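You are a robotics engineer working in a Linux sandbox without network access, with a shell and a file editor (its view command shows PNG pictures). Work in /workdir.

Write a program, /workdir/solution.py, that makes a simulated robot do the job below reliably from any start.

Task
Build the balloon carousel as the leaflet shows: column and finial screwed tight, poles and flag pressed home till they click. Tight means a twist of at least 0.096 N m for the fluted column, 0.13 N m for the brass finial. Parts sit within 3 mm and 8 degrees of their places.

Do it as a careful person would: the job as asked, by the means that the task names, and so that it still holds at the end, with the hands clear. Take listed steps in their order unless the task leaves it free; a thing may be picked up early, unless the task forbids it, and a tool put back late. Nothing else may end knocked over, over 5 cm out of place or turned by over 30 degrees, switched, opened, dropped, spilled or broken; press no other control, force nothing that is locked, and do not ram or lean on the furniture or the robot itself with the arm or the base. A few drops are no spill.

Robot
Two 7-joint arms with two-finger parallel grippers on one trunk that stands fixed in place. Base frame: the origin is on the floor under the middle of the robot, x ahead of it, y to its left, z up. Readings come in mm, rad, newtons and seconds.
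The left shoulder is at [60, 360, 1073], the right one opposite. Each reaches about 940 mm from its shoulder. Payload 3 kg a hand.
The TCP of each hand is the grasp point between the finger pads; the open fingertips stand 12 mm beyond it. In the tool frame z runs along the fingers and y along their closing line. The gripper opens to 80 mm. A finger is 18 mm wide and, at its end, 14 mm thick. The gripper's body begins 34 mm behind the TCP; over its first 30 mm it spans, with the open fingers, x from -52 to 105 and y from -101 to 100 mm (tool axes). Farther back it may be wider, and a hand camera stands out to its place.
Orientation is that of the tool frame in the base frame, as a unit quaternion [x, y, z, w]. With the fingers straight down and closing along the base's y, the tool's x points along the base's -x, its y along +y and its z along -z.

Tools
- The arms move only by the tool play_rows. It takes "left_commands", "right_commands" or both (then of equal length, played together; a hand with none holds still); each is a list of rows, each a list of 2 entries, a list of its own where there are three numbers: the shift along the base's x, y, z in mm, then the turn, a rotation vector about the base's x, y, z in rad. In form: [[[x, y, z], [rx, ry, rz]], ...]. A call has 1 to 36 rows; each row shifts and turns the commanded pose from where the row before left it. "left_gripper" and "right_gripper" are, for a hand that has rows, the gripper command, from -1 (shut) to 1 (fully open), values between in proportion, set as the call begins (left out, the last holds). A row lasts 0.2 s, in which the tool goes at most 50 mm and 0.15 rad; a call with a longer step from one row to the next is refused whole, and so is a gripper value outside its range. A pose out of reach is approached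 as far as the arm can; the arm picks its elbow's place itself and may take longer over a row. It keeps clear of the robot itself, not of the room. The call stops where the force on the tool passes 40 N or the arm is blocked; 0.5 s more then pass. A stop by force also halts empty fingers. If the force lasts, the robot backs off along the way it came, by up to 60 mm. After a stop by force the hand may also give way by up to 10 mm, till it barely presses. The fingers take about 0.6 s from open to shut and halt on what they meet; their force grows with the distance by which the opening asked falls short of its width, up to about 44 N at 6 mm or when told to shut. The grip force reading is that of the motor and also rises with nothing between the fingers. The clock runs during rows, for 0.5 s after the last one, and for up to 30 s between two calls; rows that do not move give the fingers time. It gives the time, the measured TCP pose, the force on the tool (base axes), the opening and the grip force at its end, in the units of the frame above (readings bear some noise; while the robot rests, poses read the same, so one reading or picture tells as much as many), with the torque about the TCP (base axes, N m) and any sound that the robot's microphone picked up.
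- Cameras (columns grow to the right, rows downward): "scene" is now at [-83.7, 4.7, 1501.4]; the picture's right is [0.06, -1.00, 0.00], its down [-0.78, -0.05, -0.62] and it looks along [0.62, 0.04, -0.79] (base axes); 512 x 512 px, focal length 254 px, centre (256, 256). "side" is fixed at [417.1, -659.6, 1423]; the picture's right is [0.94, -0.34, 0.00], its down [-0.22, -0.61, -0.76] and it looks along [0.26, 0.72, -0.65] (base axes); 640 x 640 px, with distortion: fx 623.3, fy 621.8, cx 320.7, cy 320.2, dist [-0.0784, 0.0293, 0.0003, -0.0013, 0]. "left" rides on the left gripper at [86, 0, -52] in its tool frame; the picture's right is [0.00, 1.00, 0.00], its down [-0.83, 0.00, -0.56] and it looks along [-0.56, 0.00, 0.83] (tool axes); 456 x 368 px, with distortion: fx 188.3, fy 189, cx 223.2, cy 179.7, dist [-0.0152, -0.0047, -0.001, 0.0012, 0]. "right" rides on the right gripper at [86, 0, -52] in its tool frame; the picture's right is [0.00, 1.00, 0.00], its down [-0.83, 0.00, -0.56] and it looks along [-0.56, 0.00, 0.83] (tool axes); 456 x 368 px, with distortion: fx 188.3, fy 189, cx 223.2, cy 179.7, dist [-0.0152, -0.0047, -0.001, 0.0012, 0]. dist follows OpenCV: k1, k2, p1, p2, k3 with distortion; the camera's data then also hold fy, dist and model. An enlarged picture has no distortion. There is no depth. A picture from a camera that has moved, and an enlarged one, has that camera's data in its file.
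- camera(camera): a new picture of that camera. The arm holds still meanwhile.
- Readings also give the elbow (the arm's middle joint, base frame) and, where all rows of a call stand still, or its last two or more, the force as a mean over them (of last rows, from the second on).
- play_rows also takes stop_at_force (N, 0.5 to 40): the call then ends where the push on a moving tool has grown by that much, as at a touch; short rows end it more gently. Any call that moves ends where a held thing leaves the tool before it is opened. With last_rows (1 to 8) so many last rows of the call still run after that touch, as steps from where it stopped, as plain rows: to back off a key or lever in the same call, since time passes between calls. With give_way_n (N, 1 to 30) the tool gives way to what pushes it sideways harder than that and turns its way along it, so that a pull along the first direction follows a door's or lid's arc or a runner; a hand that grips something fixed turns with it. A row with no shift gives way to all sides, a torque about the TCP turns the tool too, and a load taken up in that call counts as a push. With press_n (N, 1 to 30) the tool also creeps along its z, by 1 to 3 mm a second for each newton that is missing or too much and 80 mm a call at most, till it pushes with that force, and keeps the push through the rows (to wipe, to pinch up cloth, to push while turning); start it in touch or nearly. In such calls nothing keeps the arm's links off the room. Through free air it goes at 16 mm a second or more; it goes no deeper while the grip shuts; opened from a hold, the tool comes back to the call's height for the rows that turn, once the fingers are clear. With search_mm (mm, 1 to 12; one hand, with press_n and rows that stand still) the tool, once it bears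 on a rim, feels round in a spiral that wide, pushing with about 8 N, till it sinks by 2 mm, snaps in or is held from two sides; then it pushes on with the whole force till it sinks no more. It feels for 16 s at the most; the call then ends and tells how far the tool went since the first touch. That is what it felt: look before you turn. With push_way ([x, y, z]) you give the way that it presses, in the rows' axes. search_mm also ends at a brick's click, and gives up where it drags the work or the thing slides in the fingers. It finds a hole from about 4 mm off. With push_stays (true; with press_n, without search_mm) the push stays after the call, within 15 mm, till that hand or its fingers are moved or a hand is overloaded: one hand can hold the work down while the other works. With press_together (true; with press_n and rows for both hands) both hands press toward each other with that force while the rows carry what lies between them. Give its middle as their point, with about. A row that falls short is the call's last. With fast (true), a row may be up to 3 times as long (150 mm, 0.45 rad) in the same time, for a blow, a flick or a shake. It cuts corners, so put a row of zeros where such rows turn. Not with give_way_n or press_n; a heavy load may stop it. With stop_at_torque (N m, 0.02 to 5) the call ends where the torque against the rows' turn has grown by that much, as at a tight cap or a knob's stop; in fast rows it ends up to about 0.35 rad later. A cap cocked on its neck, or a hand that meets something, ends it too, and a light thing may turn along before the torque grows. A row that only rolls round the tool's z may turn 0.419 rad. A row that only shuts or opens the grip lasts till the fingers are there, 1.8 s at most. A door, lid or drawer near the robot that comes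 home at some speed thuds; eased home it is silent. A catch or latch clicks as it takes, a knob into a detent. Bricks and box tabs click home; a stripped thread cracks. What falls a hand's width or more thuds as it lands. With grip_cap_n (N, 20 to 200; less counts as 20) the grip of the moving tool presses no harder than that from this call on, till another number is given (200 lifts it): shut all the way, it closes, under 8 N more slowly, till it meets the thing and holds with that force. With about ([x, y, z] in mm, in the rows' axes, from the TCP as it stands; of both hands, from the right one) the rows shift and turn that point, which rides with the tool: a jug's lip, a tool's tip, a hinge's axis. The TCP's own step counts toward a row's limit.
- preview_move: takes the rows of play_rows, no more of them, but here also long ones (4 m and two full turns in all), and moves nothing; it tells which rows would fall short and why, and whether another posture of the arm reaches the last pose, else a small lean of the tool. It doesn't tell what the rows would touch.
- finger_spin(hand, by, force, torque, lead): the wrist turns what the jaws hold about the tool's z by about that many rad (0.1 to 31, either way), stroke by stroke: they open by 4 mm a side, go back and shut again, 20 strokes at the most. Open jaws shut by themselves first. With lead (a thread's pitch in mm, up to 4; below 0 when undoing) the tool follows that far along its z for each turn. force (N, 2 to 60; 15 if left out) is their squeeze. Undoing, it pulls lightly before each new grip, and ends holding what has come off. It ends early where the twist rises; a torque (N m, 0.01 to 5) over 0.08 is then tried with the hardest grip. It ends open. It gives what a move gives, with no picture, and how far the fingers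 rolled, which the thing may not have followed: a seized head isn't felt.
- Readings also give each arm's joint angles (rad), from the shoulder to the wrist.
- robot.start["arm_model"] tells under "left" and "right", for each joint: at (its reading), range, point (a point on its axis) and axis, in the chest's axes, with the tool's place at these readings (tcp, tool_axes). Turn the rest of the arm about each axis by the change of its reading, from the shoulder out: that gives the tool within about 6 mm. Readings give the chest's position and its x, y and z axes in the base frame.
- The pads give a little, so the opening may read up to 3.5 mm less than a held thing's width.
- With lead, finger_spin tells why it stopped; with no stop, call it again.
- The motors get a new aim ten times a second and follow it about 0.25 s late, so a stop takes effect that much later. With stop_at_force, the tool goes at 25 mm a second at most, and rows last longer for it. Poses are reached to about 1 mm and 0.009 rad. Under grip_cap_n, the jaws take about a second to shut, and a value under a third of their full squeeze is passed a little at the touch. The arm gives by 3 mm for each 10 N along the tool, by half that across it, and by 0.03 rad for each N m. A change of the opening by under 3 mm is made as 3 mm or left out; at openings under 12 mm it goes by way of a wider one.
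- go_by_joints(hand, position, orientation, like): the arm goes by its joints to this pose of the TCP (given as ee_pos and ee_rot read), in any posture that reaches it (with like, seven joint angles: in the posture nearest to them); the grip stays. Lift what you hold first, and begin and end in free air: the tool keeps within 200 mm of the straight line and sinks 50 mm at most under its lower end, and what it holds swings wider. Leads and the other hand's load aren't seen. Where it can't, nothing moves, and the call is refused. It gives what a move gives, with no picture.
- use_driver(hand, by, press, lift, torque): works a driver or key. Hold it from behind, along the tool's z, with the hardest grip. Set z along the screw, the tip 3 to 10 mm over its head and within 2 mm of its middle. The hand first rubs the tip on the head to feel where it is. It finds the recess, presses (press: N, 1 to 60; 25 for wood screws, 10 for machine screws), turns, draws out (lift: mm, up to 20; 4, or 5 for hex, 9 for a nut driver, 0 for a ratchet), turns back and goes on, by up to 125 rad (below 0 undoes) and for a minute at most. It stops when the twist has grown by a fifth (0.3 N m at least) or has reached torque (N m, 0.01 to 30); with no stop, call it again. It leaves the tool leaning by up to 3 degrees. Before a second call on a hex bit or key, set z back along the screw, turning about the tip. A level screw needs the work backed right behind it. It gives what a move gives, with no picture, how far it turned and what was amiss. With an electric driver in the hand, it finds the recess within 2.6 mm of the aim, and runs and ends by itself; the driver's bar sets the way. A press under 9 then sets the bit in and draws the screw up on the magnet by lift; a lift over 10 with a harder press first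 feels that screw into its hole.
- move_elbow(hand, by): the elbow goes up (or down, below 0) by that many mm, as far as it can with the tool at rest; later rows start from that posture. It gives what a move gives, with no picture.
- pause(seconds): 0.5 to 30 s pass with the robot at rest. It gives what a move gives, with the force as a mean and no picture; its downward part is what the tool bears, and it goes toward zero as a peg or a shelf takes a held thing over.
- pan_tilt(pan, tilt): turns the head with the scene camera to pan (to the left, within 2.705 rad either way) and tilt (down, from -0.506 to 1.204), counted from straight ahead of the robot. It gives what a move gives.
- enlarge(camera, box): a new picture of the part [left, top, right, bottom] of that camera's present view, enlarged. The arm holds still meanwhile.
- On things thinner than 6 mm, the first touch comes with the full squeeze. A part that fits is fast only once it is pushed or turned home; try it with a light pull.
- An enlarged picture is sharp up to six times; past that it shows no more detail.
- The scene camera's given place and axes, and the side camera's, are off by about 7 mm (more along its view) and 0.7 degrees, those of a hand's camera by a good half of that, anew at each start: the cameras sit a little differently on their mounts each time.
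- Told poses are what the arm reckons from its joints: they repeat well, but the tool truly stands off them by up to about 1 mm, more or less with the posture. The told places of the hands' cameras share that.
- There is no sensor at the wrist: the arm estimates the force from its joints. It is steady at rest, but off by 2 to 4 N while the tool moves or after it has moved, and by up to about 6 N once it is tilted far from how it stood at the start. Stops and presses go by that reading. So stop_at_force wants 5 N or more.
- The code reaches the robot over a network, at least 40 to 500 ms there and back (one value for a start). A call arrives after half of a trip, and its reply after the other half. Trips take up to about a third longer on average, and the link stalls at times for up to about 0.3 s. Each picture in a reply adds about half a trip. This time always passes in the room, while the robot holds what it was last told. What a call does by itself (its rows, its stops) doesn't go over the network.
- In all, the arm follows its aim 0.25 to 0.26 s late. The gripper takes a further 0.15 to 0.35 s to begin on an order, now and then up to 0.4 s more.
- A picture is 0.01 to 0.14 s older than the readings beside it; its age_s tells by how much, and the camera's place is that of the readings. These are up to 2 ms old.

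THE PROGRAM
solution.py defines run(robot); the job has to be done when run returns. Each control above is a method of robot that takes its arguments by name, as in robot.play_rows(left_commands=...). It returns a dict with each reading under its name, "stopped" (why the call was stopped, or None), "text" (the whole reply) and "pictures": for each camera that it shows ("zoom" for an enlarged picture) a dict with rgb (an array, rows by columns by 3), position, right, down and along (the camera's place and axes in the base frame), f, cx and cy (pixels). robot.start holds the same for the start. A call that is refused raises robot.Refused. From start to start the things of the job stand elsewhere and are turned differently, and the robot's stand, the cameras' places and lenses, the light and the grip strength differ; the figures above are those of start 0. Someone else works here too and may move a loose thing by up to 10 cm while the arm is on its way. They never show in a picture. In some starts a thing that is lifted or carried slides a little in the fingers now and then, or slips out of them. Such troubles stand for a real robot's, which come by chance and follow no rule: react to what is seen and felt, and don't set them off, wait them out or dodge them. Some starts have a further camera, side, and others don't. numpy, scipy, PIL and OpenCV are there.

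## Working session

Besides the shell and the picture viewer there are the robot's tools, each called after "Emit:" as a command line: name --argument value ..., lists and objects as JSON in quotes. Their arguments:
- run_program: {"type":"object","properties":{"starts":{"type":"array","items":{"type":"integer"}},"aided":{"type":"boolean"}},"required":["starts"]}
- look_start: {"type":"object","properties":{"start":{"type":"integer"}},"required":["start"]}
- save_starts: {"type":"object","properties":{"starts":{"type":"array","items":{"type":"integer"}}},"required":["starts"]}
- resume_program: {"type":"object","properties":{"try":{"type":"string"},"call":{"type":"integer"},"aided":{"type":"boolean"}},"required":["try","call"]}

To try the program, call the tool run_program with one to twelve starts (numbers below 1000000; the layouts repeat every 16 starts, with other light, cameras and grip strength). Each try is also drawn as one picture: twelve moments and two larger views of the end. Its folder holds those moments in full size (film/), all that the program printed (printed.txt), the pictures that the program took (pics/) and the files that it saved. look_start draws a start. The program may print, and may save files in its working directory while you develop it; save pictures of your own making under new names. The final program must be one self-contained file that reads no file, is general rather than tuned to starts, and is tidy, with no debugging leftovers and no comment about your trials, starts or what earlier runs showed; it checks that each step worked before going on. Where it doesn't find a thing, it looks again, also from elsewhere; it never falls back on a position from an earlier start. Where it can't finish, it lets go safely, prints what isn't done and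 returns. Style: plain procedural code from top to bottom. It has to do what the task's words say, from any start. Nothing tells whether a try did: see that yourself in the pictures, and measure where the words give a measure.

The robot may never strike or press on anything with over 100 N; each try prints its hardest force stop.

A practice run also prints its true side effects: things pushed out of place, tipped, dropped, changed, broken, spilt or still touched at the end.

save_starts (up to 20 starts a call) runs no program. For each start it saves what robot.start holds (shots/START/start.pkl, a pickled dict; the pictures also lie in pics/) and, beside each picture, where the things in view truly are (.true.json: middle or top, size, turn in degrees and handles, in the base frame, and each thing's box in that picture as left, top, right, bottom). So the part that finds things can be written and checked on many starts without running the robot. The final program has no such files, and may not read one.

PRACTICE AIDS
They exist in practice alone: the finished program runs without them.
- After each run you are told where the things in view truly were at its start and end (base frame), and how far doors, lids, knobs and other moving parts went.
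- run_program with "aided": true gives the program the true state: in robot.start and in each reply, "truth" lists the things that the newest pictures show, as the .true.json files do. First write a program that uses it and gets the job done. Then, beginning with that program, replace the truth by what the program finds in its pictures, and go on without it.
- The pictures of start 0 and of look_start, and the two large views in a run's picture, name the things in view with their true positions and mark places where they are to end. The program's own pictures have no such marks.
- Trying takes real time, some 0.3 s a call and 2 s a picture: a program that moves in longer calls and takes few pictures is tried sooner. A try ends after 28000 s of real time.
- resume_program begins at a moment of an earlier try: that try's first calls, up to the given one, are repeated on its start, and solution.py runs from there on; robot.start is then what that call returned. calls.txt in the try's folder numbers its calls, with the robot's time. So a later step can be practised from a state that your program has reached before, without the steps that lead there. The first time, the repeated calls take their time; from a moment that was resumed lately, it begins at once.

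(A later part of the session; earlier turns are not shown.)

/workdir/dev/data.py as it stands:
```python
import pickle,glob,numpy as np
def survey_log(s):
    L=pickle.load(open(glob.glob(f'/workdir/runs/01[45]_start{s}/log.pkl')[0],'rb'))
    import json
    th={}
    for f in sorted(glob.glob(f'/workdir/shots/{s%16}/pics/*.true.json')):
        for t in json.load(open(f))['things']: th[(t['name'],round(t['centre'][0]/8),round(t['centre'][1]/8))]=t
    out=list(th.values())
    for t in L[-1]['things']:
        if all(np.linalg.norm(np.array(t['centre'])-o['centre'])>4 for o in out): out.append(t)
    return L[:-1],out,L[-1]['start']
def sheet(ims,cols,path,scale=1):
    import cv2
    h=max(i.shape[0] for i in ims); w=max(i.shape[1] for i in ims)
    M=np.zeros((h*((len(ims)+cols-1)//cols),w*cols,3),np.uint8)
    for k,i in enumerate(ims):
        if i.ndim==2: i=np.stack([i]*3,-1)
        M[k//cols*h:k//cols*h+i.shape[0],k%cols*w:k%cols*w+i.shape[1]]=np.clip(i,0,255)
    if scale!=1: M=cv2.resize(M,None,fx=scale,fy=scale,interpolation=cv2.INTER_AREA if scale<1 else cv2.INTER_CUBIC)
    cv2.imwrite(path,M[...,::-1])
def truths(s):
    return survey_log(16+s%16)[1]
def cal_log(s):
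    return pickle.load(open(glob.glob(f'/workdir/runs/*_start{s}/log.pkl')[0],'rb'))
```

Emit:
run_program --starts '[76,77,78,79,81,82,84,85,86,87,88,91]'

```text
start 76: the program ran to its end; ended at 920 s after 514 calls; force stops 0; side effects: none; picture: runs/032_start76/film.png
truly, at the start (base frame, mm): carousel base middle [774.0, 94.0, 747.0], turned 61.0 degrees; little balloon middle [737.0, -281.0, 745.0], turned -122.0 degrees; little balloon middle [536.0, 128.0, 745.0], turned -23.0 degrees; little balloon middle [877.0, -226.0, 745.0], turned -54.0 degrees; little balloon middle [868.0, -163.0, 745.0], turned -112.0 degrees; striped canopy middle [638.0, 369.0, 739.0], turned 166.0 degrees; fluted column middle [790.0, 261.0, 803.0], turned -93.0 degrees; brass pole middle [615.0, -68.0, 788.0], turned -100.0 degrees; brass pole middle [674.0, -79.0, 788.0], turned -100.0 degrees; brass pole middle [733.0, -90.0, 788.0], turned -100.0 degrees; brass pole middle [792.0, -100.0, 788.0], turned -100.0 degrees; brass finial middle [851.0, 317.0, 734.0], turned -170.0 degrees; little flag middle [764.0, 444.0, 726.0], turned 37.0 degrees; carousel parts board middle [698.0, -116.0, 738.0], turned -100.0 degrees; peg board middle [793.0, 316.0, 732.0], turned -93.0 degrees; straw hat brim middle [650.0, -430.0, 729.0], turned -78.0 degrees
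truly, at the end (base frame, mm): carousel base middle [684.0, 44.0, 747.0], turned 57.0 degrees; little balloon middle [639.0, 35.0, 805.0], turned -68.0 degrees; little balloon middle [675.0, 89.0, 805.0], turned -112.0 degrees; little balloon middle [694.0, -1.0, 805.0], turned -12.0 degrees; little balloon middle [730.0, 54.0, 805.0], turned -88.0 degrees; striped canopy middle [685.0, 44.0, 873.0], turned 147.0 degrees; fluted column middle [684.0, 44.0, 832.0], turned -110.0 degrees; brass pole middle [675.0, 89.0, 812.0], turned 0.0 degrees; brass pole middle [729.0, 54.0, 812.0], turned -100.0 degrees; brass pole middle [694.0, -1.0, 812.0], turned 174.0 degrees; brass pole middle [639.0, 35.0, 812.0], turned 4.0 degrees; brass finial middle [684.0, 44.0, 906.0], turned 139.0 degrees; little flag middle [690.0, 40.0, 931.0], turned -37.0 degrees
The carousel is built.
real 1442 cpu 85

start 77: the program ran to its end; ended at 1012 s after 522 calls; force stops 0; side effects: none; picture: runs/032_start77/film.png
truly, at the start (base frame, mm): carousel base middle [711.0, 89.0, 747.0], turned 54.0 degrees; little balloon middle [537.0, 54.0, 745.0], turned 89.0 degrees; little balloon middle [775.0, -153.0, 763.0], turned -118.0 degrees; little balloon middle [653.0, -194.0, 745.0], turned 84.0 degrees; little balloon middle [821.0, -220.0, 745.0], turned -7.0 degrees; striped canopy middle [622.0, 418.0, 739.0], turned -50.0 degrees; fluted column middle [813.0, 329.0, 803.0], turned -72.0 degrees; brass pole middle [584.0, -92.0, 788.0], turned -81.0 degrees; brass pole middle [643.0, -83.0, 788.0], turned -81.0 degrees; brass pole middle [702.0, -73.0, 788.0], turned -81.0 degrees; brass pole middle [761.0, -63.0, 788.0], turned -81.0 degrees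; brass finial middle [568.0, 261.0, 734.0], turned 21.0 degrees; little flag middle [668.0, 254.0, 726.0], turned -54.0 degrees; carousel parts board middle [678.0, -109.0, 738.0], turned -81.0 degrees; straw hat brim middle [650.0, -380.0, 729.0], turned -78.0 degrees; hat band middle [795.0, -330.0, 726.0], turned -90.0 degrees
truly, at the end (base frame, mm): carousel base middle [681.0, 46.0, 747.0], turned 48.0 degrees; little balloon middle [728.0, 49.0, 805.0], turned 110.0 degrees; little balloon middle [684.0, 0.0, 805.0], turned 172.0 degrees; little balloon middle [679.0, 92.0, 805.0], turned -120.0 degrees; little balloon middle [635.0, 44.0, 805.0], turned 101.0 degrees; striped canopy middle [681.0, 46.0, 873.0], turned -42.0 degrees; fluted column middle [681.0, 46.0, 832.0], turned -103.0 degrees; brass pole middle [679.0, 92.0, 812.0], turned -48.0 degrees; brass pole middle [684.0, 0.0, 812.0], turned -113.0 degrees; brass pole middle [727.0, 49.0, 812.0], turned -72.0 degrees; brass pole middle [635.0, 44.0, 812.0], turned 41.0 degrees; brass finial middle [681.0, 46.0, 906.0], turned -26.0 degrees; little flag middle [676.0, 51.0, 931.0], turned 139.0 degrees
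The carousel is built.
real 1540 cpu 83

start 78: the program ran to its end; ended at 972 s after 564 calls; force stops 0; side effects: none; picture: runs/032_start78/film.png
truly, at the start (base frame, mm): carousel base middle [660.0, 58.0, 747.0], turned -24.0 degrees; little balloon middle [571.0, -63.0, 745.0], turned 177.0 degrees; little balloon middle [554.0, -225.0, 745.0], turned -167.0 degrees; little balloon middle [653.0, -246.0, 745.0], turned -143.0 degrees; little balloon middle [828.0, 118.0, 745.0], turned 43.0 degrees; striped canopy middle [654.0, 367.0, 739.0], turned -57.0 degrees; fluted column middle [822.0, 273.0, 803.0], turned -89.0 degrees; brass pole middle [647.0, -122.0, 788.0], turned -88.0 degrees; brass pole middle [707.0, -119.0, 788.0], turned -88.0 degrees; brass pole middle [767.0, -116.0, 788.0], turned -88.0 degrees; brass pole middle [826.0, -114.0, 788.0], turned -88.0 degrees; brass finial middle [831.0, 426.0, 734.0], turned -57.0 degrees; little flag middle [625.0, 191.0, 725.0], turned -159.0 degrees; carousel parts board middle [738.0, -150.0, 738.0], turned -88.0 degrees
truly, at the end (base frame, mm): carousel base middle [660.0, 58.0, 747.0], turned -24.0 degrees; little balloon middle [702.0, 75.0, 805.0], turned -147.0 degrees; little balloon middle [677.0, 14.0, 805.0], turned 142.0 degrees; little balloon middle [643.0, 101.0, 805.0], turned -98.0 degrees; little balloon middle [617.0, 41.0, 805.0], turned 105.0 degrees; striped canopy middle [661.0, 58.0, 873.0], turned -114.0 degrees; fluted column middle [660.0, 58.0, 832.0], turned -102.0 degrees; brass pole middle [677.0, 15.0, 812.0], turned -95.0 degrees; brass pole middle [703.0, 74.0, 812.0], turned -75.0 degrees; brass pole middle [643.0, 101.0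, 812.0], turned -26.0 degrees; brass pole middle [617.0, 41.0, 812.0], turned 7.0 degrees; brass finial middle [660.0, 58.0, 906.0], turned -125.0 degrees; little flag middle [654.0, 61.0, 931.0], turned 154.0 degrees
The carousel is built.
real 1556 cpu 111

start 79: the program ran to its end; ended at 855 s after 490 calls; force stops 0; side effects: none; picture: runs/032_start79/film.png
truly, at the start (base frame, mm): carousel base middle [737.0, 60.0, 747.0], turned -91.0 degrees; little balloon middle [723.0, -244.0, 763.0], turned 107.0 degrees; little balloon middle [601.0, 53.0, 745.0], turned -98.0 degrees; little balloon middle [561.0, -50.0, 745.0], turned -59.0 degrees; little balloon middle [769.0, -64.0, 745.0], turned -40.0 degrees; striped canopy middle [605.0, 323.0, 739.0], turned -35.0 degrees; fluted column middle [759.0, 248.0, 803.0], turned -96.0 degrees; brass pole middle [655.0, -173.0, 788.0], turned -81.0 degrees; brass pole middle [714.0, -164.0, 788.0], turned -81.0 degrees; brass pole middle [773.0, -155.0, 788.0], turned -81.0 degrees; brass pole middle [833.0, -145.0, 788.0], turned -81.0 degrees; brass finial middle [779.0, 200.0, 734.0], turned 153.0 degrees; little flag middle [544.0, 184.0, 726.0], turned -164.0 degrees; carousel parts board middle [749.0, -191.0, 738.0], turned -81.0 degrees; straw hat brim middle [650.0, -480.0, 729.0], turned -78.0 degrees; hat band middle [795.0, -430.0, 726.0], turned -90.0 degrees
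truly, at the end (base frame, mm): carousel base middle [697.0, 9.0, 747.0], turned -106.0 degrees; little balloon middle [656.0, -13.0, 805.0], turned 164.0 degrees; little balloon middle [674.0, 49.0, 805.0], turned 6.0 degrees; little balloon middle [719.0, -32.0, 805.0], turned 175.0 degrees; little balloon middle [737.0, 31.0, 805.0], turned -133.0 degrees; striped canopy middle [696.0, 8.0, 873.0], turned -16.0 degrees; fluted column middle [697.0, 9.0, 832.0], turned -118.0 degrees; brass pole middle [675.0, 49.0, 812.0], turned 57.0 degrees; brass pole middle [737.0, 31.0, 812.0], turned -90.0 degrees; brass pole middle [719.0, -31.0, 812.0], turned -121.0 degrees; brass pole middle [656.0, -13.0, 812.0], turned 19.0 degrees; brass finial middle [697.0, 9.0, 906.0], turned 112.0 degrees; little flag middle [703.0, 7.0, 931.0], turned -13.0 degrees
The carousel is built.
real 1395 cpu 85

start 81: the program ran to its end; ended at 1160 s after 625 calls; force stops 1, the hardest at 40 N; side effects: none; picture: runs/032_start81/film.png
truly, at the start (base frame, mm): carousel base middle [808.0, 82.0, 747.0], turned -2.0 degrees; little balloon middle [863.0, -84.0, 745.0], turned -3.0 degrees; little balloon middle [537.0, -3.0, 745.0], turned 125.0 degrees; little balloon middle [636.0, -94.0, 745.0], turned -64.0 degrees; little balloon middle [837.0, -305.0, 745.0], turned 149.0 degrees; striped canopy middle [687.0, 260.0, 739.0], turned 2.0 degrees; fluted column middle [800.0, 215.0, 803.0], turned -90.0 degrees; brass pole middle [620.0, -163.0, 788.0], turned -90.0 degrees; brass pole middle [680.0, -162.0, 788.0], turned -90.0 degrees; brass pole middle [740.0, -162.0, 788.0], turned -90.0 degrees; brass pole middle [800.0, -162.0, 788.0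], turned -90.0 degrees; brass finial middle [689.0, 103.0, 734.0], turned -54.0 degrees; little flag middle [849.0, 270.0, 726.0], turned -120.0 degrees; carousel parts board middle [710.0, -194.0, 738.0], turned -90.0 degrees; hat band middle [795.0, -430.0, 726.0], turned -90.0 degrees; carousel leaflet middle [997.0, 36.0, 853.0], turned -90.0 degrees
truly, at the end (base frame, mm): carousel base middle [668.0, 2.0, 747.0], turned -5.0 degrees; little balloon middle [638.0, 38.0, 805.0], turned -47.0 degrees; little balloon middle [703.0, 32.0, 805.0], turned 179.0 degrees; little balloon middle [633.0, -28.0, 805.0], turned 94.0 degrees; little balloon middle [697.0, -32.0, 805.0], turned -68.0 degrees; striped canopy middle [668.0, 3.0, 873.0], turned -6.0 degrees; fluted column middle [668.0, 2.0, 832.0], turned -102.0 degrees; brass pole middle [638.0, 37.0, 812.0], turned 40.0 degrees; brass pole middle [703.0, 32.0, 812.0], turned -38.0 degrees; brass pole middle [698.0, -33.0, 812.0], turned -154.0 degrees; brass pole middle [633.0, -27.0, 812.0], turned 27.0 degrees; brass finial middle [668.0, 2.0, 906.0], turned -99.0 degrees; little flag middle [667.0, -4.0, 931.0], turned -100.0 degrees
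Looking again: stopped in row 5 (right hand): the held thing left the tool; the commanded pose is now the meas
The carousel is built.
real 1750 cpu 164

start 82: the program ran to its end; ended at 1028 s after 542 calls; force stops 0; side effects: none; picture: runs/032_start82/film.png
truly, at the start (base frame, mm): carousel base middle [678.0, 9.0, 747.0], turned 118.0 degrees; little balloon middle [815.0, -121.0, 745.0], turned 113.0 degrees; little balloon middle [536.0, -207.0, 745.0], turned 134.0 degrees; little balloon middle [679.0, -248.0, 763.0], turned 145.0 degrees; little balloon middle [844.0, -50.0, 745.0], turned 89.0 degrees; striped canopy middle [656.0, 197.0, 739.0], turned 65.0 degrees; fluted column middle [824.0, 231.0, 803.0], turned -83.0 degrees; brass pole middle [623.0, -196.0, 788.0], turned -90.0 degrees; brass pole middle [683.0, -196.0, 788.0], turned -90.0 degrees; brass pole middle [743.0, -196.0, 788.0], turned -90.0 degrees; brass pole middle [803.0, -197.0, 788.0], turned -90.0 degrees; brass finial middle [793.0, 425.0, 734.0], turned 109.0 degrees; little flag middle [717.0, 398.0, 726.0], turned -82.0 degrees; carousel parts board middle [712.0, -228.0, 738.0], turned -90.0 degrees; hat band middle [795.0, -430.0, 726.0], turned -90.0 degrees; peg board middle [817.0, 286.0, 732.0], turned -83.0 degrees
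truly, at the end (base frame, mm): carousel base middle [678.0, 9.0, 747.0], turned 118.0 degrees; little balloon middle [634.0, 23.0, 805.0], turned 118.0 degrees; little balloon middle [691.0, 53.0, 805.0], turned -114.0 degrees; little balloon middle [664.0, -35.0, 805.0], turned 68.0 degrees; little balloon middle [722.0, -4.0, 805.0], turned 155.0 degrees; striped canopy middle [677.0, 10.0, 873.0], turned 28.0 degrees; fluted column middle [678.0, 9.0, 832.0], turned -108.0 degrees; brass pole middle [634.0, 23.0, 812.0], turned -101.0 degrees; brass pole middle [722.0, -4.0, 812.0], turned -125.0 degrees; brass pole middle [691.0, 53.0, 812.0], turned -46.0 degrees; brass pole middle [664.0, -35.0, 812.0], turned 97.0 degrees; brass finial middle [678.0, 9.0, 906.0], turned 45.0 degrees; little flag middle [681.0, 4.0, 931.0], turned -60.0 degrees
The carousel is built.
real 1593 cpu 109

start 84: the program ran to its end; ended at 1113 s after 643 calls; force stops 0; side effects: none; picture: runs/032_start84/film.png
truly, at the start (base frame, mm): carousel base middle [762.0, 10.0, 747.0], turned -138.0 degrees; little balloon middle [589.0, -8.0, 745.0], turned 131.0 degrees; little balloon middle [730.0, -332.0, 745.0], turned 32.0 degrees; little balloon middle [551.0, -266.0, 745.0], turned -125.0 degrees; little balloon middle [818.0, -128.0, 745.0], turned 12.0 degrees; striped canopy middle [620.0, 260.0, 739.0], turned -93.0 degrees; fluted column middle [769.0, 180.0, 803.0], turned -74.0 degrees; brass pole middle [577.0, -194.0, 788.0], turned -82.0 degrees; brass pole middle [636.0, -186.0, 788.0], turned -82.0 degrees; brass pole middle [696.0, -177.0, 788.0], turned -82.0 degrees; brass pole middle [755.0, -168.0, 788.0], turned -82.0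 degrees; brass finial middle [620.0, 79.0, 734.0], turned -136.0 degrees; little flag middle [872.0, 340.0, 726.0], turned 102.0 degrees; carousel parts board middle [670.0, -213.0, 738.0], turned -82.0 degrees; peg board middle [755.0, 233.0, 732.0], turned -74.0 degrees; straw hat brim middle [650.0, -480.0, 729.0], turned -78.0 degrees
truly, at the end (base frame, mm): carousel base middle [713.0, -2.0, 747.0], turned -154.0 degrees; little balloon middle [669.0, 13.0, 805.0], turned 144.0 degrees; little balloon middle [727.0, 41.0, 805.0], turned -1.0 degrees; little balloon middle [698.0, -46.0, 805.0], turned 18.0 degrees; little balloon middle [756.0, -16.0, 805.0], turned -81.0 degrees; striped canopy middle [713.0, -3.0, 873.0], turned -154.0 degrees; fluted column middle [713.0, -2.0, 832.0], turned -90.0 degrees; brass pole middle [670.0, 13.0, 812.0], turned 41.0 degrees; brass pole middle [698.0, -45.0, 812.0], turned -134.0 degrees; brass pole middle [757.0, -17.0, 812.0], turned -98.0 degrees; brass pole middle [728.0, 42.0, 812.0], turned -24.0 degrees; brass finial middle [713.0, -2.0, 906.0], turned -158.0 degrees; little flag middle [716.0, -8.0, 931.0], turned -68.0 degrees
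Looking again: the fingers met something over the balloon yellow.
Looking again: the fingers met something over the balloon yellow.
The carousel is built.
real 1693 cpu 125

start 85: the program ran to its end; ended at 1441 s after 775 calls; force stops 0; side effects: none; picture: runs/032_start85/film.png
truly, at the start (base frame, mm): carousel base middle [720.0, -30.0, 747.0], turned -89.0 degrees; little balloon middle [622.0, -320.0, 745.0], turned -166.0 degrees; little balloon middle [544.0, -144.0, 745.0], turned 177.0 degrees; little balloon middle [544.0, -261.0, 745.0], turned 129.0 degrees; little balloon middle [854.0, -220.0, 732.0], turned -86.0 degrees; striped canopy middle [658.0, 207.0, 739.0], turned 14.0 degrees; fluted column middle [801.0, 221.0, 803.0], turned -85.0 degrees; brass pole middle [623.0, -170.0, 788.0], turned -91.0 degrees; brass pole middle [683.0, -171.0, 788.0], turned -91.0 degrees; brass pole middle [743.0, -172.0, 788.0], turned -91.0 degrees; brass pole middle [803.0, -173.0, 788.0], turned -91.0 degrees; brass finial middle [805.0, 156.0, 734.0], turned -117.0 degrees; little flag middle [883.0, 276.0, 726.0], turned 82.0 degrees; carousel parts board middle [713.0, -204.0, 738.0], turned -91.0 degrees; peg board middle [796.0, 276.0, 732.0], turned -85.0 degrees; straw hat brim middle [650.0, -480.0, 729.0], turned -78.0 degrees
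truly, at the end (base frame, mm): carousel base middle [701.0, -23.0, 747.0], turned -91.0 degrees; little balloon middle [668.0, -54.0, 805.0], turned -136.0 degrees; little balloon middle [669.0, 10.0, 805.0], turned 92.0 degrees; little balloon middle [733.0, -56.0, 805.0], turned -61.0 degrees; little balloon middle [734.0, 9.0, 805.0], turned 172.0 degrees; striped canopy middle [701.0, -23.0, 873.0], turned -2.0 degrees; fluted column middle [701.0, -23.0, 832.0], turned -107.0 degrees; brass pole middle [668.0, -54.0, 812.0], turned 21.0 degrees; brass pole middle [734.0, 9.0, 812.0], turned -81.0 degrees; brass pole middle [733.0, -56.0, 812.0], turned -130.0 degrees; brass pole middle [669.0, 11.0, 812.0], turned 40.0 degrees; brass finial middle [701.0, -23.0, 906.0], turned -146.0 degrees; little flag middle [708.0, -23.0, 931.0], turned -2.0 degrees
Looking again: stopped in row 5 (right hand): the held thing left the tool; the commanded pose is now the meas
Looking again: the flag is not where it was.
Looking again: the flag is not where it was.
The carousel is built.
real 2033 cpu 260

start 86: the program ran to its end; ended at 2300 s after 963 calls; force stops 0; side effects: cr yellow on the floor; picture: runs/032_start86/film.png
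truly, at the start (base frame, mm): carousel base middle [650.0, 38.0, 747.0], turned 84.0 degrees; little balloon middle [611.0, -308.0, 745.0], turned 87.0 degrees; little balloon middle [789.0, -157.0, 745.0], turned 80.0 degrees; little balloon middle [711.0, -122.0, 745.0], turned -28.0 degrees; little balloon middle [620.0, -75.0, 745.0], turned 144.0 degrees; striped canopy middle [699.0, 271.0, 739.0], turned 91.0 degrees; fluted column middle [825.0, 133.0, 803.0], turned -91.0 degrees; brass pole middle [639.0, -222.0, 788.0], turned -81.0 degrees; brass pole middle [698.0, -212.0, 788.0], turned -81.0 degrees; brass pole middle [757.0, -203.0, 788.0], turned -81.0 degrees; brass pole middle [816.0, -193.0, 788.0], turned -81.0 degrees; brass finial middle [568.0, 240.0, 734.0], turned -88.0 degrees; little flag middle [795.0, 279.0, 725.0], turned -77.0 degrees; carousel parts board middle [733.0, -239.0, 738.0], turned -81.0 degrees; peg board middle [826.0, 188.0, 732.0], turned -91.0 degrees; straw hat brim middle [650.0, -480.0, 729.0], turned -78.0 degrees
truly, at the end (base frame, mm): carousel base middle [650.0, 38.0, 747.0], turned 82.0 degrees; little balloon middle [686.0, 65.0, 805.0], turned 110.0 degrees; little balloon middle [677.0, 2.0, 805.0], turned 12.0 degrees; little balloon middle [341.0, 139.0, 12.0], turned 103.0 degrees; little balloon middle [620.0, -75.0, 745.0], turned 144.0 degrees; striped canopy middle [699.0, 271.0, 739.0], turned 91.0 degrees; fluted column middle [650.0, 38.0, 832.0], turned -109.0 degrees; brass pole middle [622.0, 75.0, 812.0], turned 59.0 degrees; brass pole middle [687.0, 66.0, 812.0], turned -58.0 degrees; brass pole middle [677.0, 1.0, 812.0], turned -151.0 degrees; brass pole middle [613.0, 11.0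, 812.0], turned 34.0 degrees; brass finial middle [568.0, 240.0, 734.0], turned -88.0 degrees; little flag middle [795.0, 279.0, 725.0], turned -77.0 degrees
Looking again: stopped (right hand): the held thing left the tool; the commanded pose is now the measured one.
Looking again: the balloon yellow is not seen in its place.
Looking again: the balloon yellow is not to be seen.
Looking again: the balloon yellow is not to be seen.
Looking again: the balloon yellow is not to be seen.
Not done: balloon yellow, balloon green, canopy, finial, flag
real 3489 cpu 1086

start 87: the program ran to its end; ended at 846 s after 474 calls; force stops 0; side effects: none; picture: runs/032_start87/film.png
truly, at the start (base frame, mm): carousel base middle [670.0, -9.0, 747.0], turned 127.0 degrees; little balloon middle [567.0, -269.0, 745.0], turned 70.0 degrees; little balloon middle [720.0, -297.0, 745.0], turned 84.0 degrees; little balloon middle [540.0, -175.0, 745.0], turned 9.0 degrees; little balloon middle [842.0, -122.0, 745.0], turned 142.0 degrees; striped canopy middle [636.0, 177.0, 739.0], turned -16.0 degrees; fluted column middle [794.0, 205.0, 803.0], turned -78.0 degrees; brass pole middle [637.0, -161.0, 788.0], turned -94.0 degrees; brass pole middle [697.0, -165.0, 788.0], turned -94.0 degrees; brass pole middle [757.0, -169.0, 788.0], turned -94.0 degrees; brass pole middle [817.0, -172.0, 788.0], turned -94.0 degrees; brass finial middle [703.0, 400.0, 734.0], turned 134.0 degrees; little flag middle [689.0, 311.0, 725.0], turned 87.0 degrees; carousel parts board middle [725.0, -199.0, 738.0], turned -94.0 degrees; peg board middle [782.0, 259.0, 732.0], turned -78.0 degrees; straw hat brim middle [650.0, -480.0, 729.0], turned -78.0 degrees
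truly, at the end (base frame, mm): carousel base middle [670.0, -9.0, 747.0], turned 128.0 degrees; little balloon middle [625.0, -4.0, 805.0], turned 86.0 degrees; little balloon middle [676.0, 36.0, 805.0], turned 47.0 degrees; little balloon middle [664.0, -55.0, 805.0], turned -20.0 degrees; little balloon middle [715.0, -15.0, 805.0], turned -129.0 degrees; striped canopy middle [670.0, -9.0, 873.0], turned -54.0 degrees; fluted column middle [670.0, -9.0, 832.0], turned -98.0 degrees; brass pole middle [664.0, -55.0, 812.0], turned 167.0 degrees; brass pole middle [716.0, -15.0, 812.0], turned -125.0 degrees; brass pole middle [676.0, 36.0, 812.0], turned -34.0 degrees; brass pole middle [624.0, -3.0, 812.0], turned 106.0 degrees; brass finial middle [670.0, -9.0, 906.0], turned 58.0 degrees; little flag middle [674.0, -15.0, 931.0], turned -57.0 degrees
The carousel is built.
real 1396 cpu 91

start 88: the program ran to its end; ended at 1018 s after 538 calls; force stops 0; side effects: none; picture: runs/032_start88/film.png
truly, at the start (base frame, mm): carousel base middle [745.0, -24.0, 747.0], turned 37.0 degrees; little balloon middle [577.0, -367.0, 745.0], turned -93.0 degrees; little balloon middle [679.0, -156.0, 745.0], turned 140.0 degrees; little balloon middle [660.0, -384.0, 745.0], turned 26.0 degrees; little balloon middle [774.0, -158.0, 745.0], turned -134.0 degrees; striped canopy middle [604.0, 193.0, 739.0], turned -25.0 degrees; fluted column middle [777.0, 205.0, 803.0], turned -84.0 degrees; brass pole middle [599.0, -229.0, 788.0], turned -89.0 degrees; brass pole middle [659.0, -227.0, 788.0], turned -89.0 degrees; brass pole middle [719.0, -226.0, 788.0], turned -89.0 degrees; brass pole middle [779.0, -225.0, 788.0], turned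 -89.0 degrees; brass finial middle [763.0, 363.0, 736.0], turned 16.0 degrees; little flag middle [724.0, 188.0, 725.0], turned 133.0 degrees; carousel parts board middle [689.0, -259.0, 738.0], turned -89.0 degrees; peg board middle [771.0, 260.0, 732.0], turned -84.0 degrees; hat band middle [795.0, -480.0, 726.0], turned -90.0 degrees
truly, at the end (base frame, mm): carousel base middle [606.0, -44.0, 747.0], turned 40.0 degrees; little balloon middle [560.0, -40.0, 805.0], turned -77.0 degrees; little balloon middle [610.0, 1.0, 805.0], turned -133.0 degrees; little balloon middle [602.0, -90.0, 805.0], turned -68.0 degrees; little balloon middle [652.0, -48.0, 805.0], turned -91.0 degrees; striped canopy middle [606.0, -44.0, 873.0], turned -50.0 degrees; fluted column middle [606.0, -44.0, 832.0], turned -119.0 degrees; brass pole middle [560.0, -40.0, 812.0], turned 123.0 degrees; brass pole middle [610.0, 2.0, 812.0], turned -40.0 degrees; brass pole middle [652.0, -48.0, 812.0], turned -82.0 degrees; brass pole middle [602.0, -90.0, 812.0], turned 172.0 degrees; brass finial middle [606.0, -44.0, 906.0], turned 122.0 degrees; little flag middle [610.0, -49.0, 931.0], turned -48.0 degrees
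The carousel is built.
real 1539 cpu 97

start 91: the program ran to its end; ended at 995 s after 566 calls; force stops 0; side effects: none; picture: runs/032_start91/film.png
truly, at the start (base frame, mm): carousel base middle [624.0, 30.0, 747.0], turned -94.0 degrees; little balloon middle [860.0, 56.0, 745.0], turned -12.0 degrees; little balloon middle [680.0, -108.0, 745.0], turned -54.0 degrees; little balloon middle [771.0, -46.0, 745.0], turned -39.0 degrees; little balloon middle [755.0, -127.0, 745.0], turned 163.0 degrees; striped canopy middle [602.0, 178.0, 739.0], turned 179.0 degrees; fluted column middle [774.0, 213.0, 803.0], turned -64.0 degrees; brass pole middle [614.0, -236.0, 788.0], turned -80.0 degrees; brass pole middle [673.0, -225.0, 788.0], turned -80.0 degrees; brass pole middle [732.0, -215.0, 788.0], turned -80.0 degrees; brass pole middle [791.0, -204.0, 788.0], turned -80.0 degrees; brass finial middle [753.0, 405.0, 734.0], turned -35.0 degrees; little flag middle [733.0, 181.0, 726.0], turned -10.0 degrees; hat block middle [720.0, -680.0, 749.0], turned -90.0 degrees; straw hat brim middle [650.0, -480.0, 729.0], turned -78.0 degrees; trimmings block middle [705.0, -925.0, 742.0], turned -90.0 degrees
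truly, at the end (base frame, mm): carousel base middle [623.0, 27.0, 747.0], turned -106.0 degrees; little balloon middle [663.0, 49.0, 805.0], turned -90.0 degrees; little balloon middle [646.0, -14.0, 805.0], turned -150.0 degrees; little balloon middle [600.0, 67.0, 805.0], turned 124.0 degrees; little balloon middle [582.0, 4.0, 805.0], turned -88.0 degrees; striped canopy middle [622.0, 26.0, 873.0], turned 164.0 degrees; fluted column middle [623.0, 27.0, 832.0], turned -99.0 degrees; brass pole middle [583.0, 4.0, 812.0], turned 21.0 degrees; brass pole middle [645.0, -13.0, 812.0], turned -167.0 degrees; brass pole middle [663.0, 49.0, 812.0], turned -66.0 degrees; brass pole middle [600.0, 67.0, 812.0], turned 80.0 degrees; brass finial middle [623.0, 27.0, 906.0], turned -115.0 degrees; little flag middle [616.0, 28.0, 931.0], turned 167.0 degrees
The carousel is built.
real 1566 cpu 93
```

```bash
cd /workdir; grep -n "Looking again" runs/032_start86/trace.txt | head -3; n=$(grep -n "Looking again" runs/032_start86/trace.txt | head -1 | cut -d: -f1); sed -n "$((n-14)),$((n+75))p" runs/032_start86/trace.txt | cut -c1-200
```

```text
231:>>>>>> Looking again: stopped (right hand): the held thing left the tool; the commanded pose is now the measured one.
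315:>>>>>> Looking again: the balloon yellow is not seen in its place.
351:>>>>>> Looking again: the balloon yellow is not to be seen.
   503  281     base_turn [1] 0.60  -> 0.02 
   503  281     fit [1] base <[649.8  38.5 719.6] h-54 t0.0> [1] [6] riders=[4] -> (<[650.   38.6 719.5] h-54 t0.1>,0.80) 
   503  281    look_at_base right  -> True <[650.   38.6 719.5] h-54 t0.0>
   503  282    fit [1] balloon <[676.8   1.  778.5] h-84 t0.0> [1] [6] pivot=0 -> (<[676.2   1.4 781. ] h-84 t1.3>,0.67) 
   503  282   gauge right balloon blue  -> True 
   503  282  inspect right balloon blue  -> None <[46.   0.  61.4] h-30 t0.0>
   503  282 fit_part balloon blue  -> None 
   509  286   locate [1] balloon yellow  -> 1.83 <[ 709.3 -121.1  720.9] h-114 t0.0>
   519  291   lower right 47.38  -> 0.48 z [ 709.6 -120.9  756.4] F [-0.4, -1.3, 0.1] op 43.7 clicked False
   520  292  pick_up balloon yellow {..}  -> True right w 27.8 slant 0 <[ 0.  -0.  35.5] h-112 t180.0>
            *** 295 go_by_joints ['heard: thud', 'stopped (right hand): the held thing left the tool; the commanded pose is now the measured', 'posture off by [-0.23  0.09  0.01  0.13 -0.   -0.22  1.8
   526  295   carry {..}  -> ! 
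   526  295  put_on balloon yellow  -> ! 
   526  295 fit_part balloon yellow  -> ! 
>>>>>> Looking again: stopped (right hand): the held thing left the tool; the commanded pose is now the measured one.
   532  299 back_off   -> None 
   558  326   base_turn [4] 3.14  -> -0.02 
   558  326  find_base [16]  -> None 
   558  326  search [16] canopy arr(351855, 3)  -> (<[700.6 269.  718.4] h135 t0.0>,0.70) 
   558  326  search [16] balloon yellow arr(351855, 3)  -> (<[ 612.4 -150.1  725. ] h35 t74.6>,0.49) 
   558  326  search [16] balloon green arr(351855, 3)  -> (<[619.5 -75.1 719.3] h164 t0.0>,0.50) 
   558  326  search [16] finial arr(351855, 3)  -> (<[570.2 238.5 717.8] h-122 t0.0>,0.64) 
   558  326  search [16] flag arr(351855, 3)  -> (<[813.1 286.7 725.7] h-76 t90.2>,0.55) 
   558  326 take_stock 1  -> None 
      base <[649.5  38.7 720.2] h-54 t0.0>
      column <[649.5  38.7 762.2] h-159 t0.0>
      pole 1 <[686.6  65.9 751.2] h-24 t0.0>
      pole 2 <[676.7   1.6 751.2] h126 t0.0>
      pole 3 <[622.4  75.8 751.2] h-114 t0.0>
      pole 4 <[612.4  11.5 751.2] h81 t0.0>
      balloon red <[686.6  65.9 780.2] h-39 t0.0>
      balloon blue <[676.7   1.6 780.2] h-84 t0.0>
      canopy <[700.6 269.  718.4] h135 t0.0>
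      balloon yellow <[ 612.4 -150.1  725. ] h35 t74.6>
      balloon green <[619.5 -75.1 719.3] h164 t0.0>
      finial <[570.2 238.5 717.8] h-122 t0.0>
      flag <[813.1 286.7 725.7] h-76 t90.2>
      levels [718.9, 719.6] wall 488 offs [array([ 0.3,  0.6, -2.7,  3.4,  3.5,  6.8]), array([-0.5,  3.9, 10.1,  6.5,  3. , -4.8])]
   604  334   locate [2] balloon yellow  -> 2.02 <[ 611.7 -150.3  726.9] h30 t77.7>
   604  334  look_closely balloon yellow  -> None 
   604  334  pick_up balloon yellow {..}  -> False {}
   620  342    locate [1] balloon yellow  -> 2.21 <[ 613.6 -151.2  726.2] h31 t76.9>
   629  345    lower left 53.65  -> 4.25 z [ 639.2 -129.8  734.8] F [2.5, 0.9, 2.4] op 42.9 clicked False
   632  347   pick_up balloon yellow {..} arr(8,)  -> True left w 27.8 slant 111 <[-33.4   0.  -10.8] h174 t68.6>
            *** REFUSED 350 go_by_joints it found no way there; nothing moved
            *** REFUSED 350 go_by_joints it found no way there; nothing moved
            *** REFUSED 350 go_by_joints it found no way there; nothing moved
   642  352    carry {..}  -> 8 
   647  354    lower left 36.52 6  -> 1.42 z [ 572.4 -220.1  736.5] F [0.8, 1.7, 4.4] op 27.8 clicked False
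   651  356   lay_down {..}  -> None 
   651  356  shift_aside balloon yellow  -> True 
   667  365   locate [2] balloon yellow  -> 1.60 <[ 565.  -185.9  726.5] h-90 t76.8>
   667  365  look_closely balloon yellow  -> None 
   677  368   locate [1] balloon yellow  -> 8.35 <[ 557.8 -190.1  725.5] h-61 t74.9>
   682  371   locate [1] balloon yellow  -> 2.81 <[ 559.3 -191.4  725.2] h-62 t71.3>
   692  374   lower right 53.40  -> 2.60 z [ 573.2 -221.2  734. ] F [0.4, -0.5, -0.5] op 44.0 clicked False
   694  376  pick_up balloon yellow {..}  -> True right w 28.4 slant 60 <[-30.6   0.   15.8] h-2 t120.0>
   703  381   carry {..}  -> 0 
   703  382    fit_load {..} False  -> (<[624.2  72.8 887.9] h-54 t3.8>,0.66) 
   703  382    fit_load {..} True  -> (<[629.3  65.6 888.9] h-54 t18.4>,0.72) 
   703  382   look_at_load   -> None <[-29.8  -0.6  19.9] h-2 t123.6><[625.   73.3 888.4] h-54 t3.7>
   703  383     base_turn [1] 0.60  -> -0.02 
   703  383     fit [1] base <[649.5  38.7 719.6] h-54 t0.0> [1] [6] riders=[4] -> (<[649.7  38.5 719.5] h-54 t0.1>,0.90) 
   703  383    look_at_base right  -> True <[649.7  38.5 719.5] h-54 t0.0>
   703  384     fit [1] pole <[622.5  75.6 750.5] h-114 t0.0> [1] [6] reaches=(1.50,1,0.60,0.40) -> (<[622.5  75.6 750.5] h-114 t0.0>,0.00) 
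   703  384    look_at_tip right pole 3  -> [622.53  75.63 872.48] 
   703  384   look_at_seat [-46.   0.  60.]  -> [622.53  75.63 779.48] 
   706  386    fit_load {..} False  -> (<[622.6  74.9 888.1] h-54 t1.6>,0.64) 
   706  386    fit_load {..} True  -> (<[627.3  68.3 888.5] h-53 t15.2>,0.71) 
   706  386   look_at_load   -> None <[-29.3  -0.8  20.7] h-2 t124.9><[623.1  75.  888.5] h-54 t1.5>
   706  387     base_turn [1] 0.60  -> -0.02 
   706  387     fit [1] base <[649.7  38.2 719.6] h-54 t0.0> [1] [6] riders=[4] -> (<[649.9  38.3 719.5] h-54 t0.1>,0.88) 
   706  387    look_at_base right  -> True <[649.9  38.3 719.5] h-54 t0.0>
   706  388     fit [1] pole <[622.6  75.4 750.5] h-114 t0.0> [1] [6] reaches=(1.50,1,0.60,0.40) -> (<[622.6  75.4 750.5] h-114 t0.0>,0.00) 
   706  388    look_at_tip right pole 3  -> [622.64  75.42 872.51] 
   706  388   look_at_seat [-46.   0.  60.]  -> [622.64  75.42 779.51] 
   715  394   lower right 69.71 6  -> 52.81 z [621.9  77.4 896.2] F [1.3, 4.7, -0.1] op 28.4 clicked False
            *** 395 play_rows ['heard: thud']
            *** 396 play_rows ['heard: thud']
   718  396  put_on balloon yellow  -> None 
   718  396   gauge right balloon yellow  -> False 
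   723  398     base_turn [1] 0.60  -> 0.02 
   723  398     fit [1] base <[649.1  39.1 719.6] h-54 t0.0> [1] [6] riders=[4] -> (<[649.3  39.  719.5] h-53 t0.0>,0.79) 
   723  398    look_at_base right  -> True <[649.3  39.  719.5] h-53 t0.0>
   723  399    fit [1] balloon <[622.5  76.8 775.5] h-53 t0.0> [1] [6] pivot=0 -> (<[622.6  76.9 775.6] h-53 t0.1>,0.13) 
   723  399   gauge right balloon yellow  -> False 
   732  402     base_turn [1] 0.60  -> 0.00 
   732  402     fit [1] base <[649.3  39.  719.6] h-53 t0.0> [1] [6] riders=[4] -> (<[649.3  39.1 720.1] h-53 t0.2>,0.79) 
   732  402    look_at_base right  -> True <[649.3  39.1 720.1] h-53 t0.0>
   732  403    fit [1] balloon <[621.7  75.9 773.1] h-53 t0.0> [1] [6] pivot=0 -> (<[621.7  75.9 772.8] h-53 t0.0>,0.10) 
```

View /workdir/runs/032_start86/film.png

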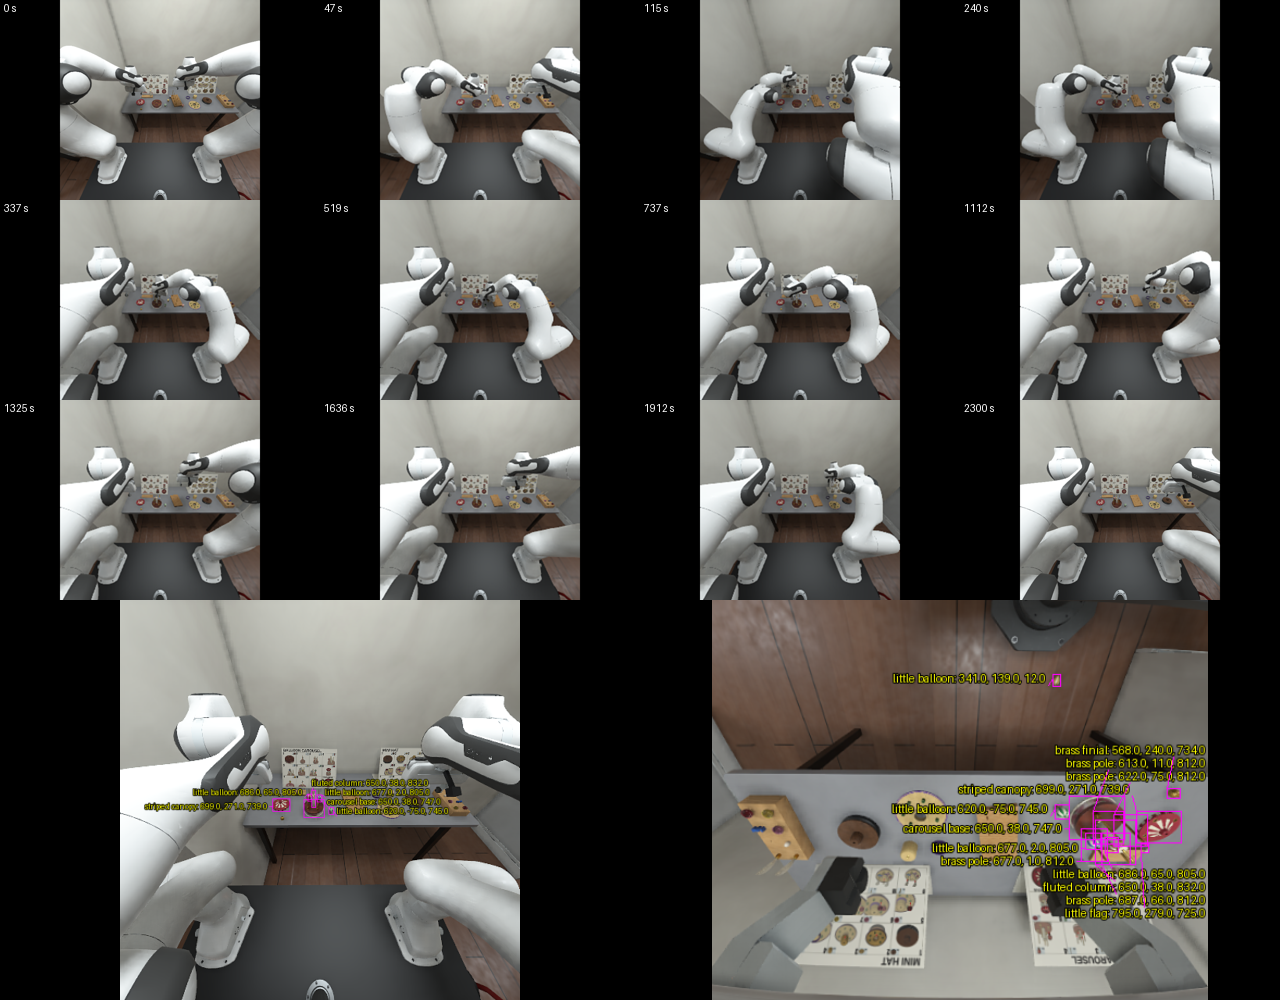

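```bash
cd /workdir; python3 /tmp/v.py 032_start86 371 382 386 387 399; for r in runs/02[78]_* runs/032_*; do awk '/look_at_seat/{s=1} /lower/{l=$0} /put_on balloon/{print l}' $r/trace.txt; done | awk '{for(i=1;i<=NF;i++) if($i=="->") print $(i-2), $(i+1)}' | awk '{printf "%d/%d ", $1, $2}'; echo; cat /tmp/v.py
```

```text
54/0 54/0 68/0 69/0 54/0 54/0 54/0 54/0 55/0 55/0 55/-2 54/0 54/0 55/0 54/0 54/0 55/0 69/1 55/1 54/2 54/0 55/0 55/0 55/0 55/0 55/0 54/0 54/0 55/0 55/0 55/0 22/0 54/0 55/0 53/0 54/0 54/0 54/0 55/0 67/0 55/0 54/0 54/0 55/0 55/-1 54/0 55/0 54/0 55/1 55/0 54/0 55/1 55/0 0/0 68/0 55/1 54/0 55/0 55/0 54/0 55/0 69/0 55/0 54/0 55/0 54/0 68/1 55/0 54/0 55/0 55/0 55/0 21/1 54/0 54/0 69/0 22/0 54/0 55/0 55/0 55/0 54/0 54/0 54/0 55/0 54/0 54/0 55/0 21/0 69/0 54/0 54/0 55/0 54/1 55/0 54/0 69/0 54/0 54/0 38/0 54/0 54/0 54/0 54/0 68/0 54/0 54/0 0/0 69/52 55/0 54/0 55/0 69/0 55/0 54/0 55/0 55/0 69/0 55/0 54/0 54/0 
exec(open('/workdir/dev/fake.py').read())
run=sys.argv[1]; sheet([pic_at(run,int(c))['rgb'] for c in sys.argv[2:]],3,'/tmp/v.png')
```

View /tmp/v.png

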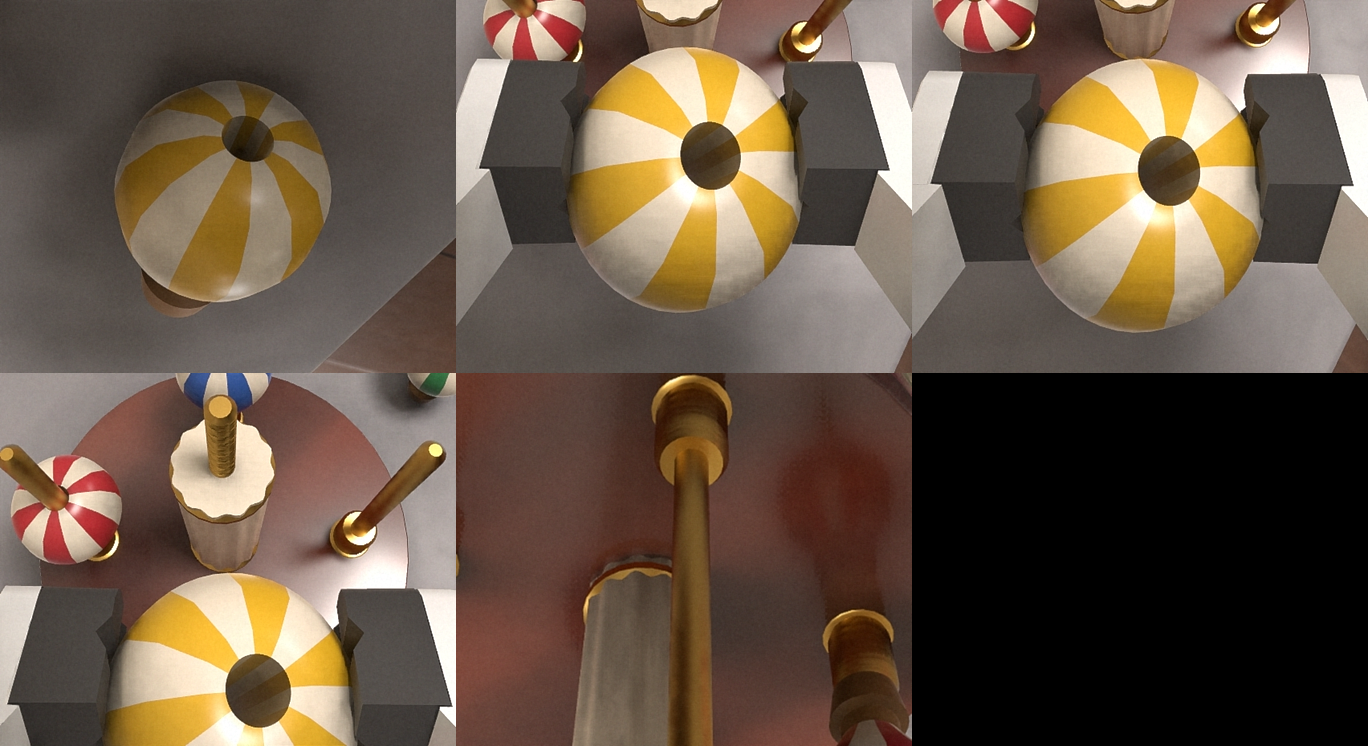

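```bash
cd /workdir; cat dev/vt.py | cut -c1-220; sed -n 20,60p dev/fake.py | cut -c1-240; ls runs/032_start86/ck*
```

```text
import sys,pickle,time; sys.path.insert(0,'/workdir/dev')
from data import *
import glob
for f in sorted(glob.glob('/workdir/src/[a-y]_*.py')): exec(compile(open(f).read(),f,'exec'))
np.set_printoptions(suppress=True,linewidth=200,precision=2)
if 'ground' not in globals():
    def ground(p): return np.full(len(p),720.)
state.update(offset={h:np.zeros(6) for h in HANDS},white={h:np.array([135.,135,135]) for h in HANDS},table=720.)
def draw(view,items,scale=2,skip=()):
    im=cv2.resize(view['rgb'],None,fx=scale,fy=scale,interpolation=cv2.INTER_CUBIC).copy()
    for it in items:
        kind,pose=it[:2]
        P,u,n,k=seen_edges(view,kind,pose,skip or tuple(it[2:]))
        for x,y in (u+.5)*scale-.5: cv2.circle(im,(int(round(x)),int(round(y))),0 if scale<1.4 else 1,(0,255,255),-1)
    return im
def logview(run,name):
    for e in pickle.load(open(f'/workdir/runs/{run}/log.pkl','rb')):
        if e['name']==name:
            v=make_view(e['hand'],e['pic'],e['read'][e['hand']+'_opening']); v['read']=e['read']; return v
def toolpose(r,h): return np.array(r[h+'_ee_pos']),Rotation.from_quat(r[h+'_ee_rot']).as_matrix()
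TN={'base':'carousel base','canopy':'striped canopy','column':'fluted column','pole':'brass pole','balloon':'little balloon','finial':'brass finial','flag':'little flag'}
def err(T,name,pose):
    k=kind_of(name); c=pose[0]+pose[1][:,2]*length_of(k)/2
    if k=='flag': c=c+pose[1][:,0]*6.5
    t=min([t for t in T if t['name']==TN[k]],key=lambda t:np.linalg.norm(t['centre']-c))
    return c-t['centre'],t
    return r,D['V'],D['C'],truths(s)
def load_ck(run,call):
    f=glob.glob(f'/workdir/runs/{run}/ck_{call:04d}_*.pkl')[0]
    n,name,st,ar,th,se,lo=pickle.load(open(f,'rb'))
    for a,b in ((state,st),(arms,ar),(things,th),(seats,se),(load,lo)): a.clear(); a.update(b)
    state.setdefault('rims',np.zeros((0,4)))
    return Fake(state['reading']),name
def pic(run,n):
    import json
    f=sorted(glob.glob(f'/workdir/runs/{run}/pics/*_zoom.png'),key=lambda s:int(s.split('/')[-1].split('_')[0]))[n]; d=json.load(open(f[:-3]+'json')); d['rgb']=cv2.imread(f)[...,::-1].copy(); return d
def pic_at(run,call):
    """the zoom picture taken by a call"""
    L=[l.split() for l in open(f'/workdir/runs/{run}/calls.txt')]
    k=[int(l[0]) for l in L if l[-1]=='enlarge'].index(call)
    return pic(run,k)
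from calls import calls
def view_at(run,n):
    """the view taken by a call, with the opening of that time"""
    C=[c for c in calls(run) if 'out' in c and c['n']<=n]; h=C[-1]['args']['camera']
    op=[c['out'][h+'_opening'] for c in C if h+'_opening' in c['out']]
    return make_view(h,pic_at(run,n),op[-1] if op else 80.)
runs/032_start86/ck_0052_column.pkl
runs/032_start86/ck_0066_putcolumn.pkl
runs/032_start86/ck_0115_pole1.pkl
runs/032_start86/ck_0129_putpole1.pkl
runs/032_start86/ck_0148_pole2.pkl
runs/032_start86/ck_0160_putpole2.pkl
runs/032_start86/ck_0177_pole3.pkl
runs/032_start86/ck_0189_putpole3.pkl
runs/032_start86/ck_0205_pole4.pkl
runs/032_start86/ck_0214_putpole4.pkl
runs/032_start86/ck_0231_balloonred.pkl
runs/032_start86/ck_0243_putballoonred.pkl
runs/032_start86/ck_0257_balloonblue.pkl
runs/032_start86/ck_0268_putballoonblue.pkl
runs/032_start86/ck_0282_balloonyellow.pkl
runs/032_start86/ck_0293_putballoonyellow.pkl
runs/032_start86/ck_0295_setback.pkl
runs/032_start86/ck_0326_balloonyellow.pkl
runs/032_start86/ck_0377_putballoonyellow.pkl
runs/032_start86/ck_0407_setback.pkl
runs/032_start86/ck_0502_balloonyellow.pkl
runs/032_start86/ck_0502_setback.pkl
runs/032_start86/ck_0591_balloonyellow.pkl
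runs/032_start86/ck_0591_setback.pkl
runs/032_start86/ck_0681_balloonyellow.pkl
runs/032_start86/ck_0681_setback.pkl
runs/032_start86/ck_0773_balloonyellow.pkl
runs/032_start86/ck_0773_setback.pkl
runs/032_start86/ck_0851_balloonyellow.pkl
runs/032_start86/ck_0857_setback.pkl
runs/032_start86/ck_0955_balloonyellow.pkl
runs/032_start86/ck_0955_setback.pkl
runs/032_start86/ck_0960_end.pkl
```

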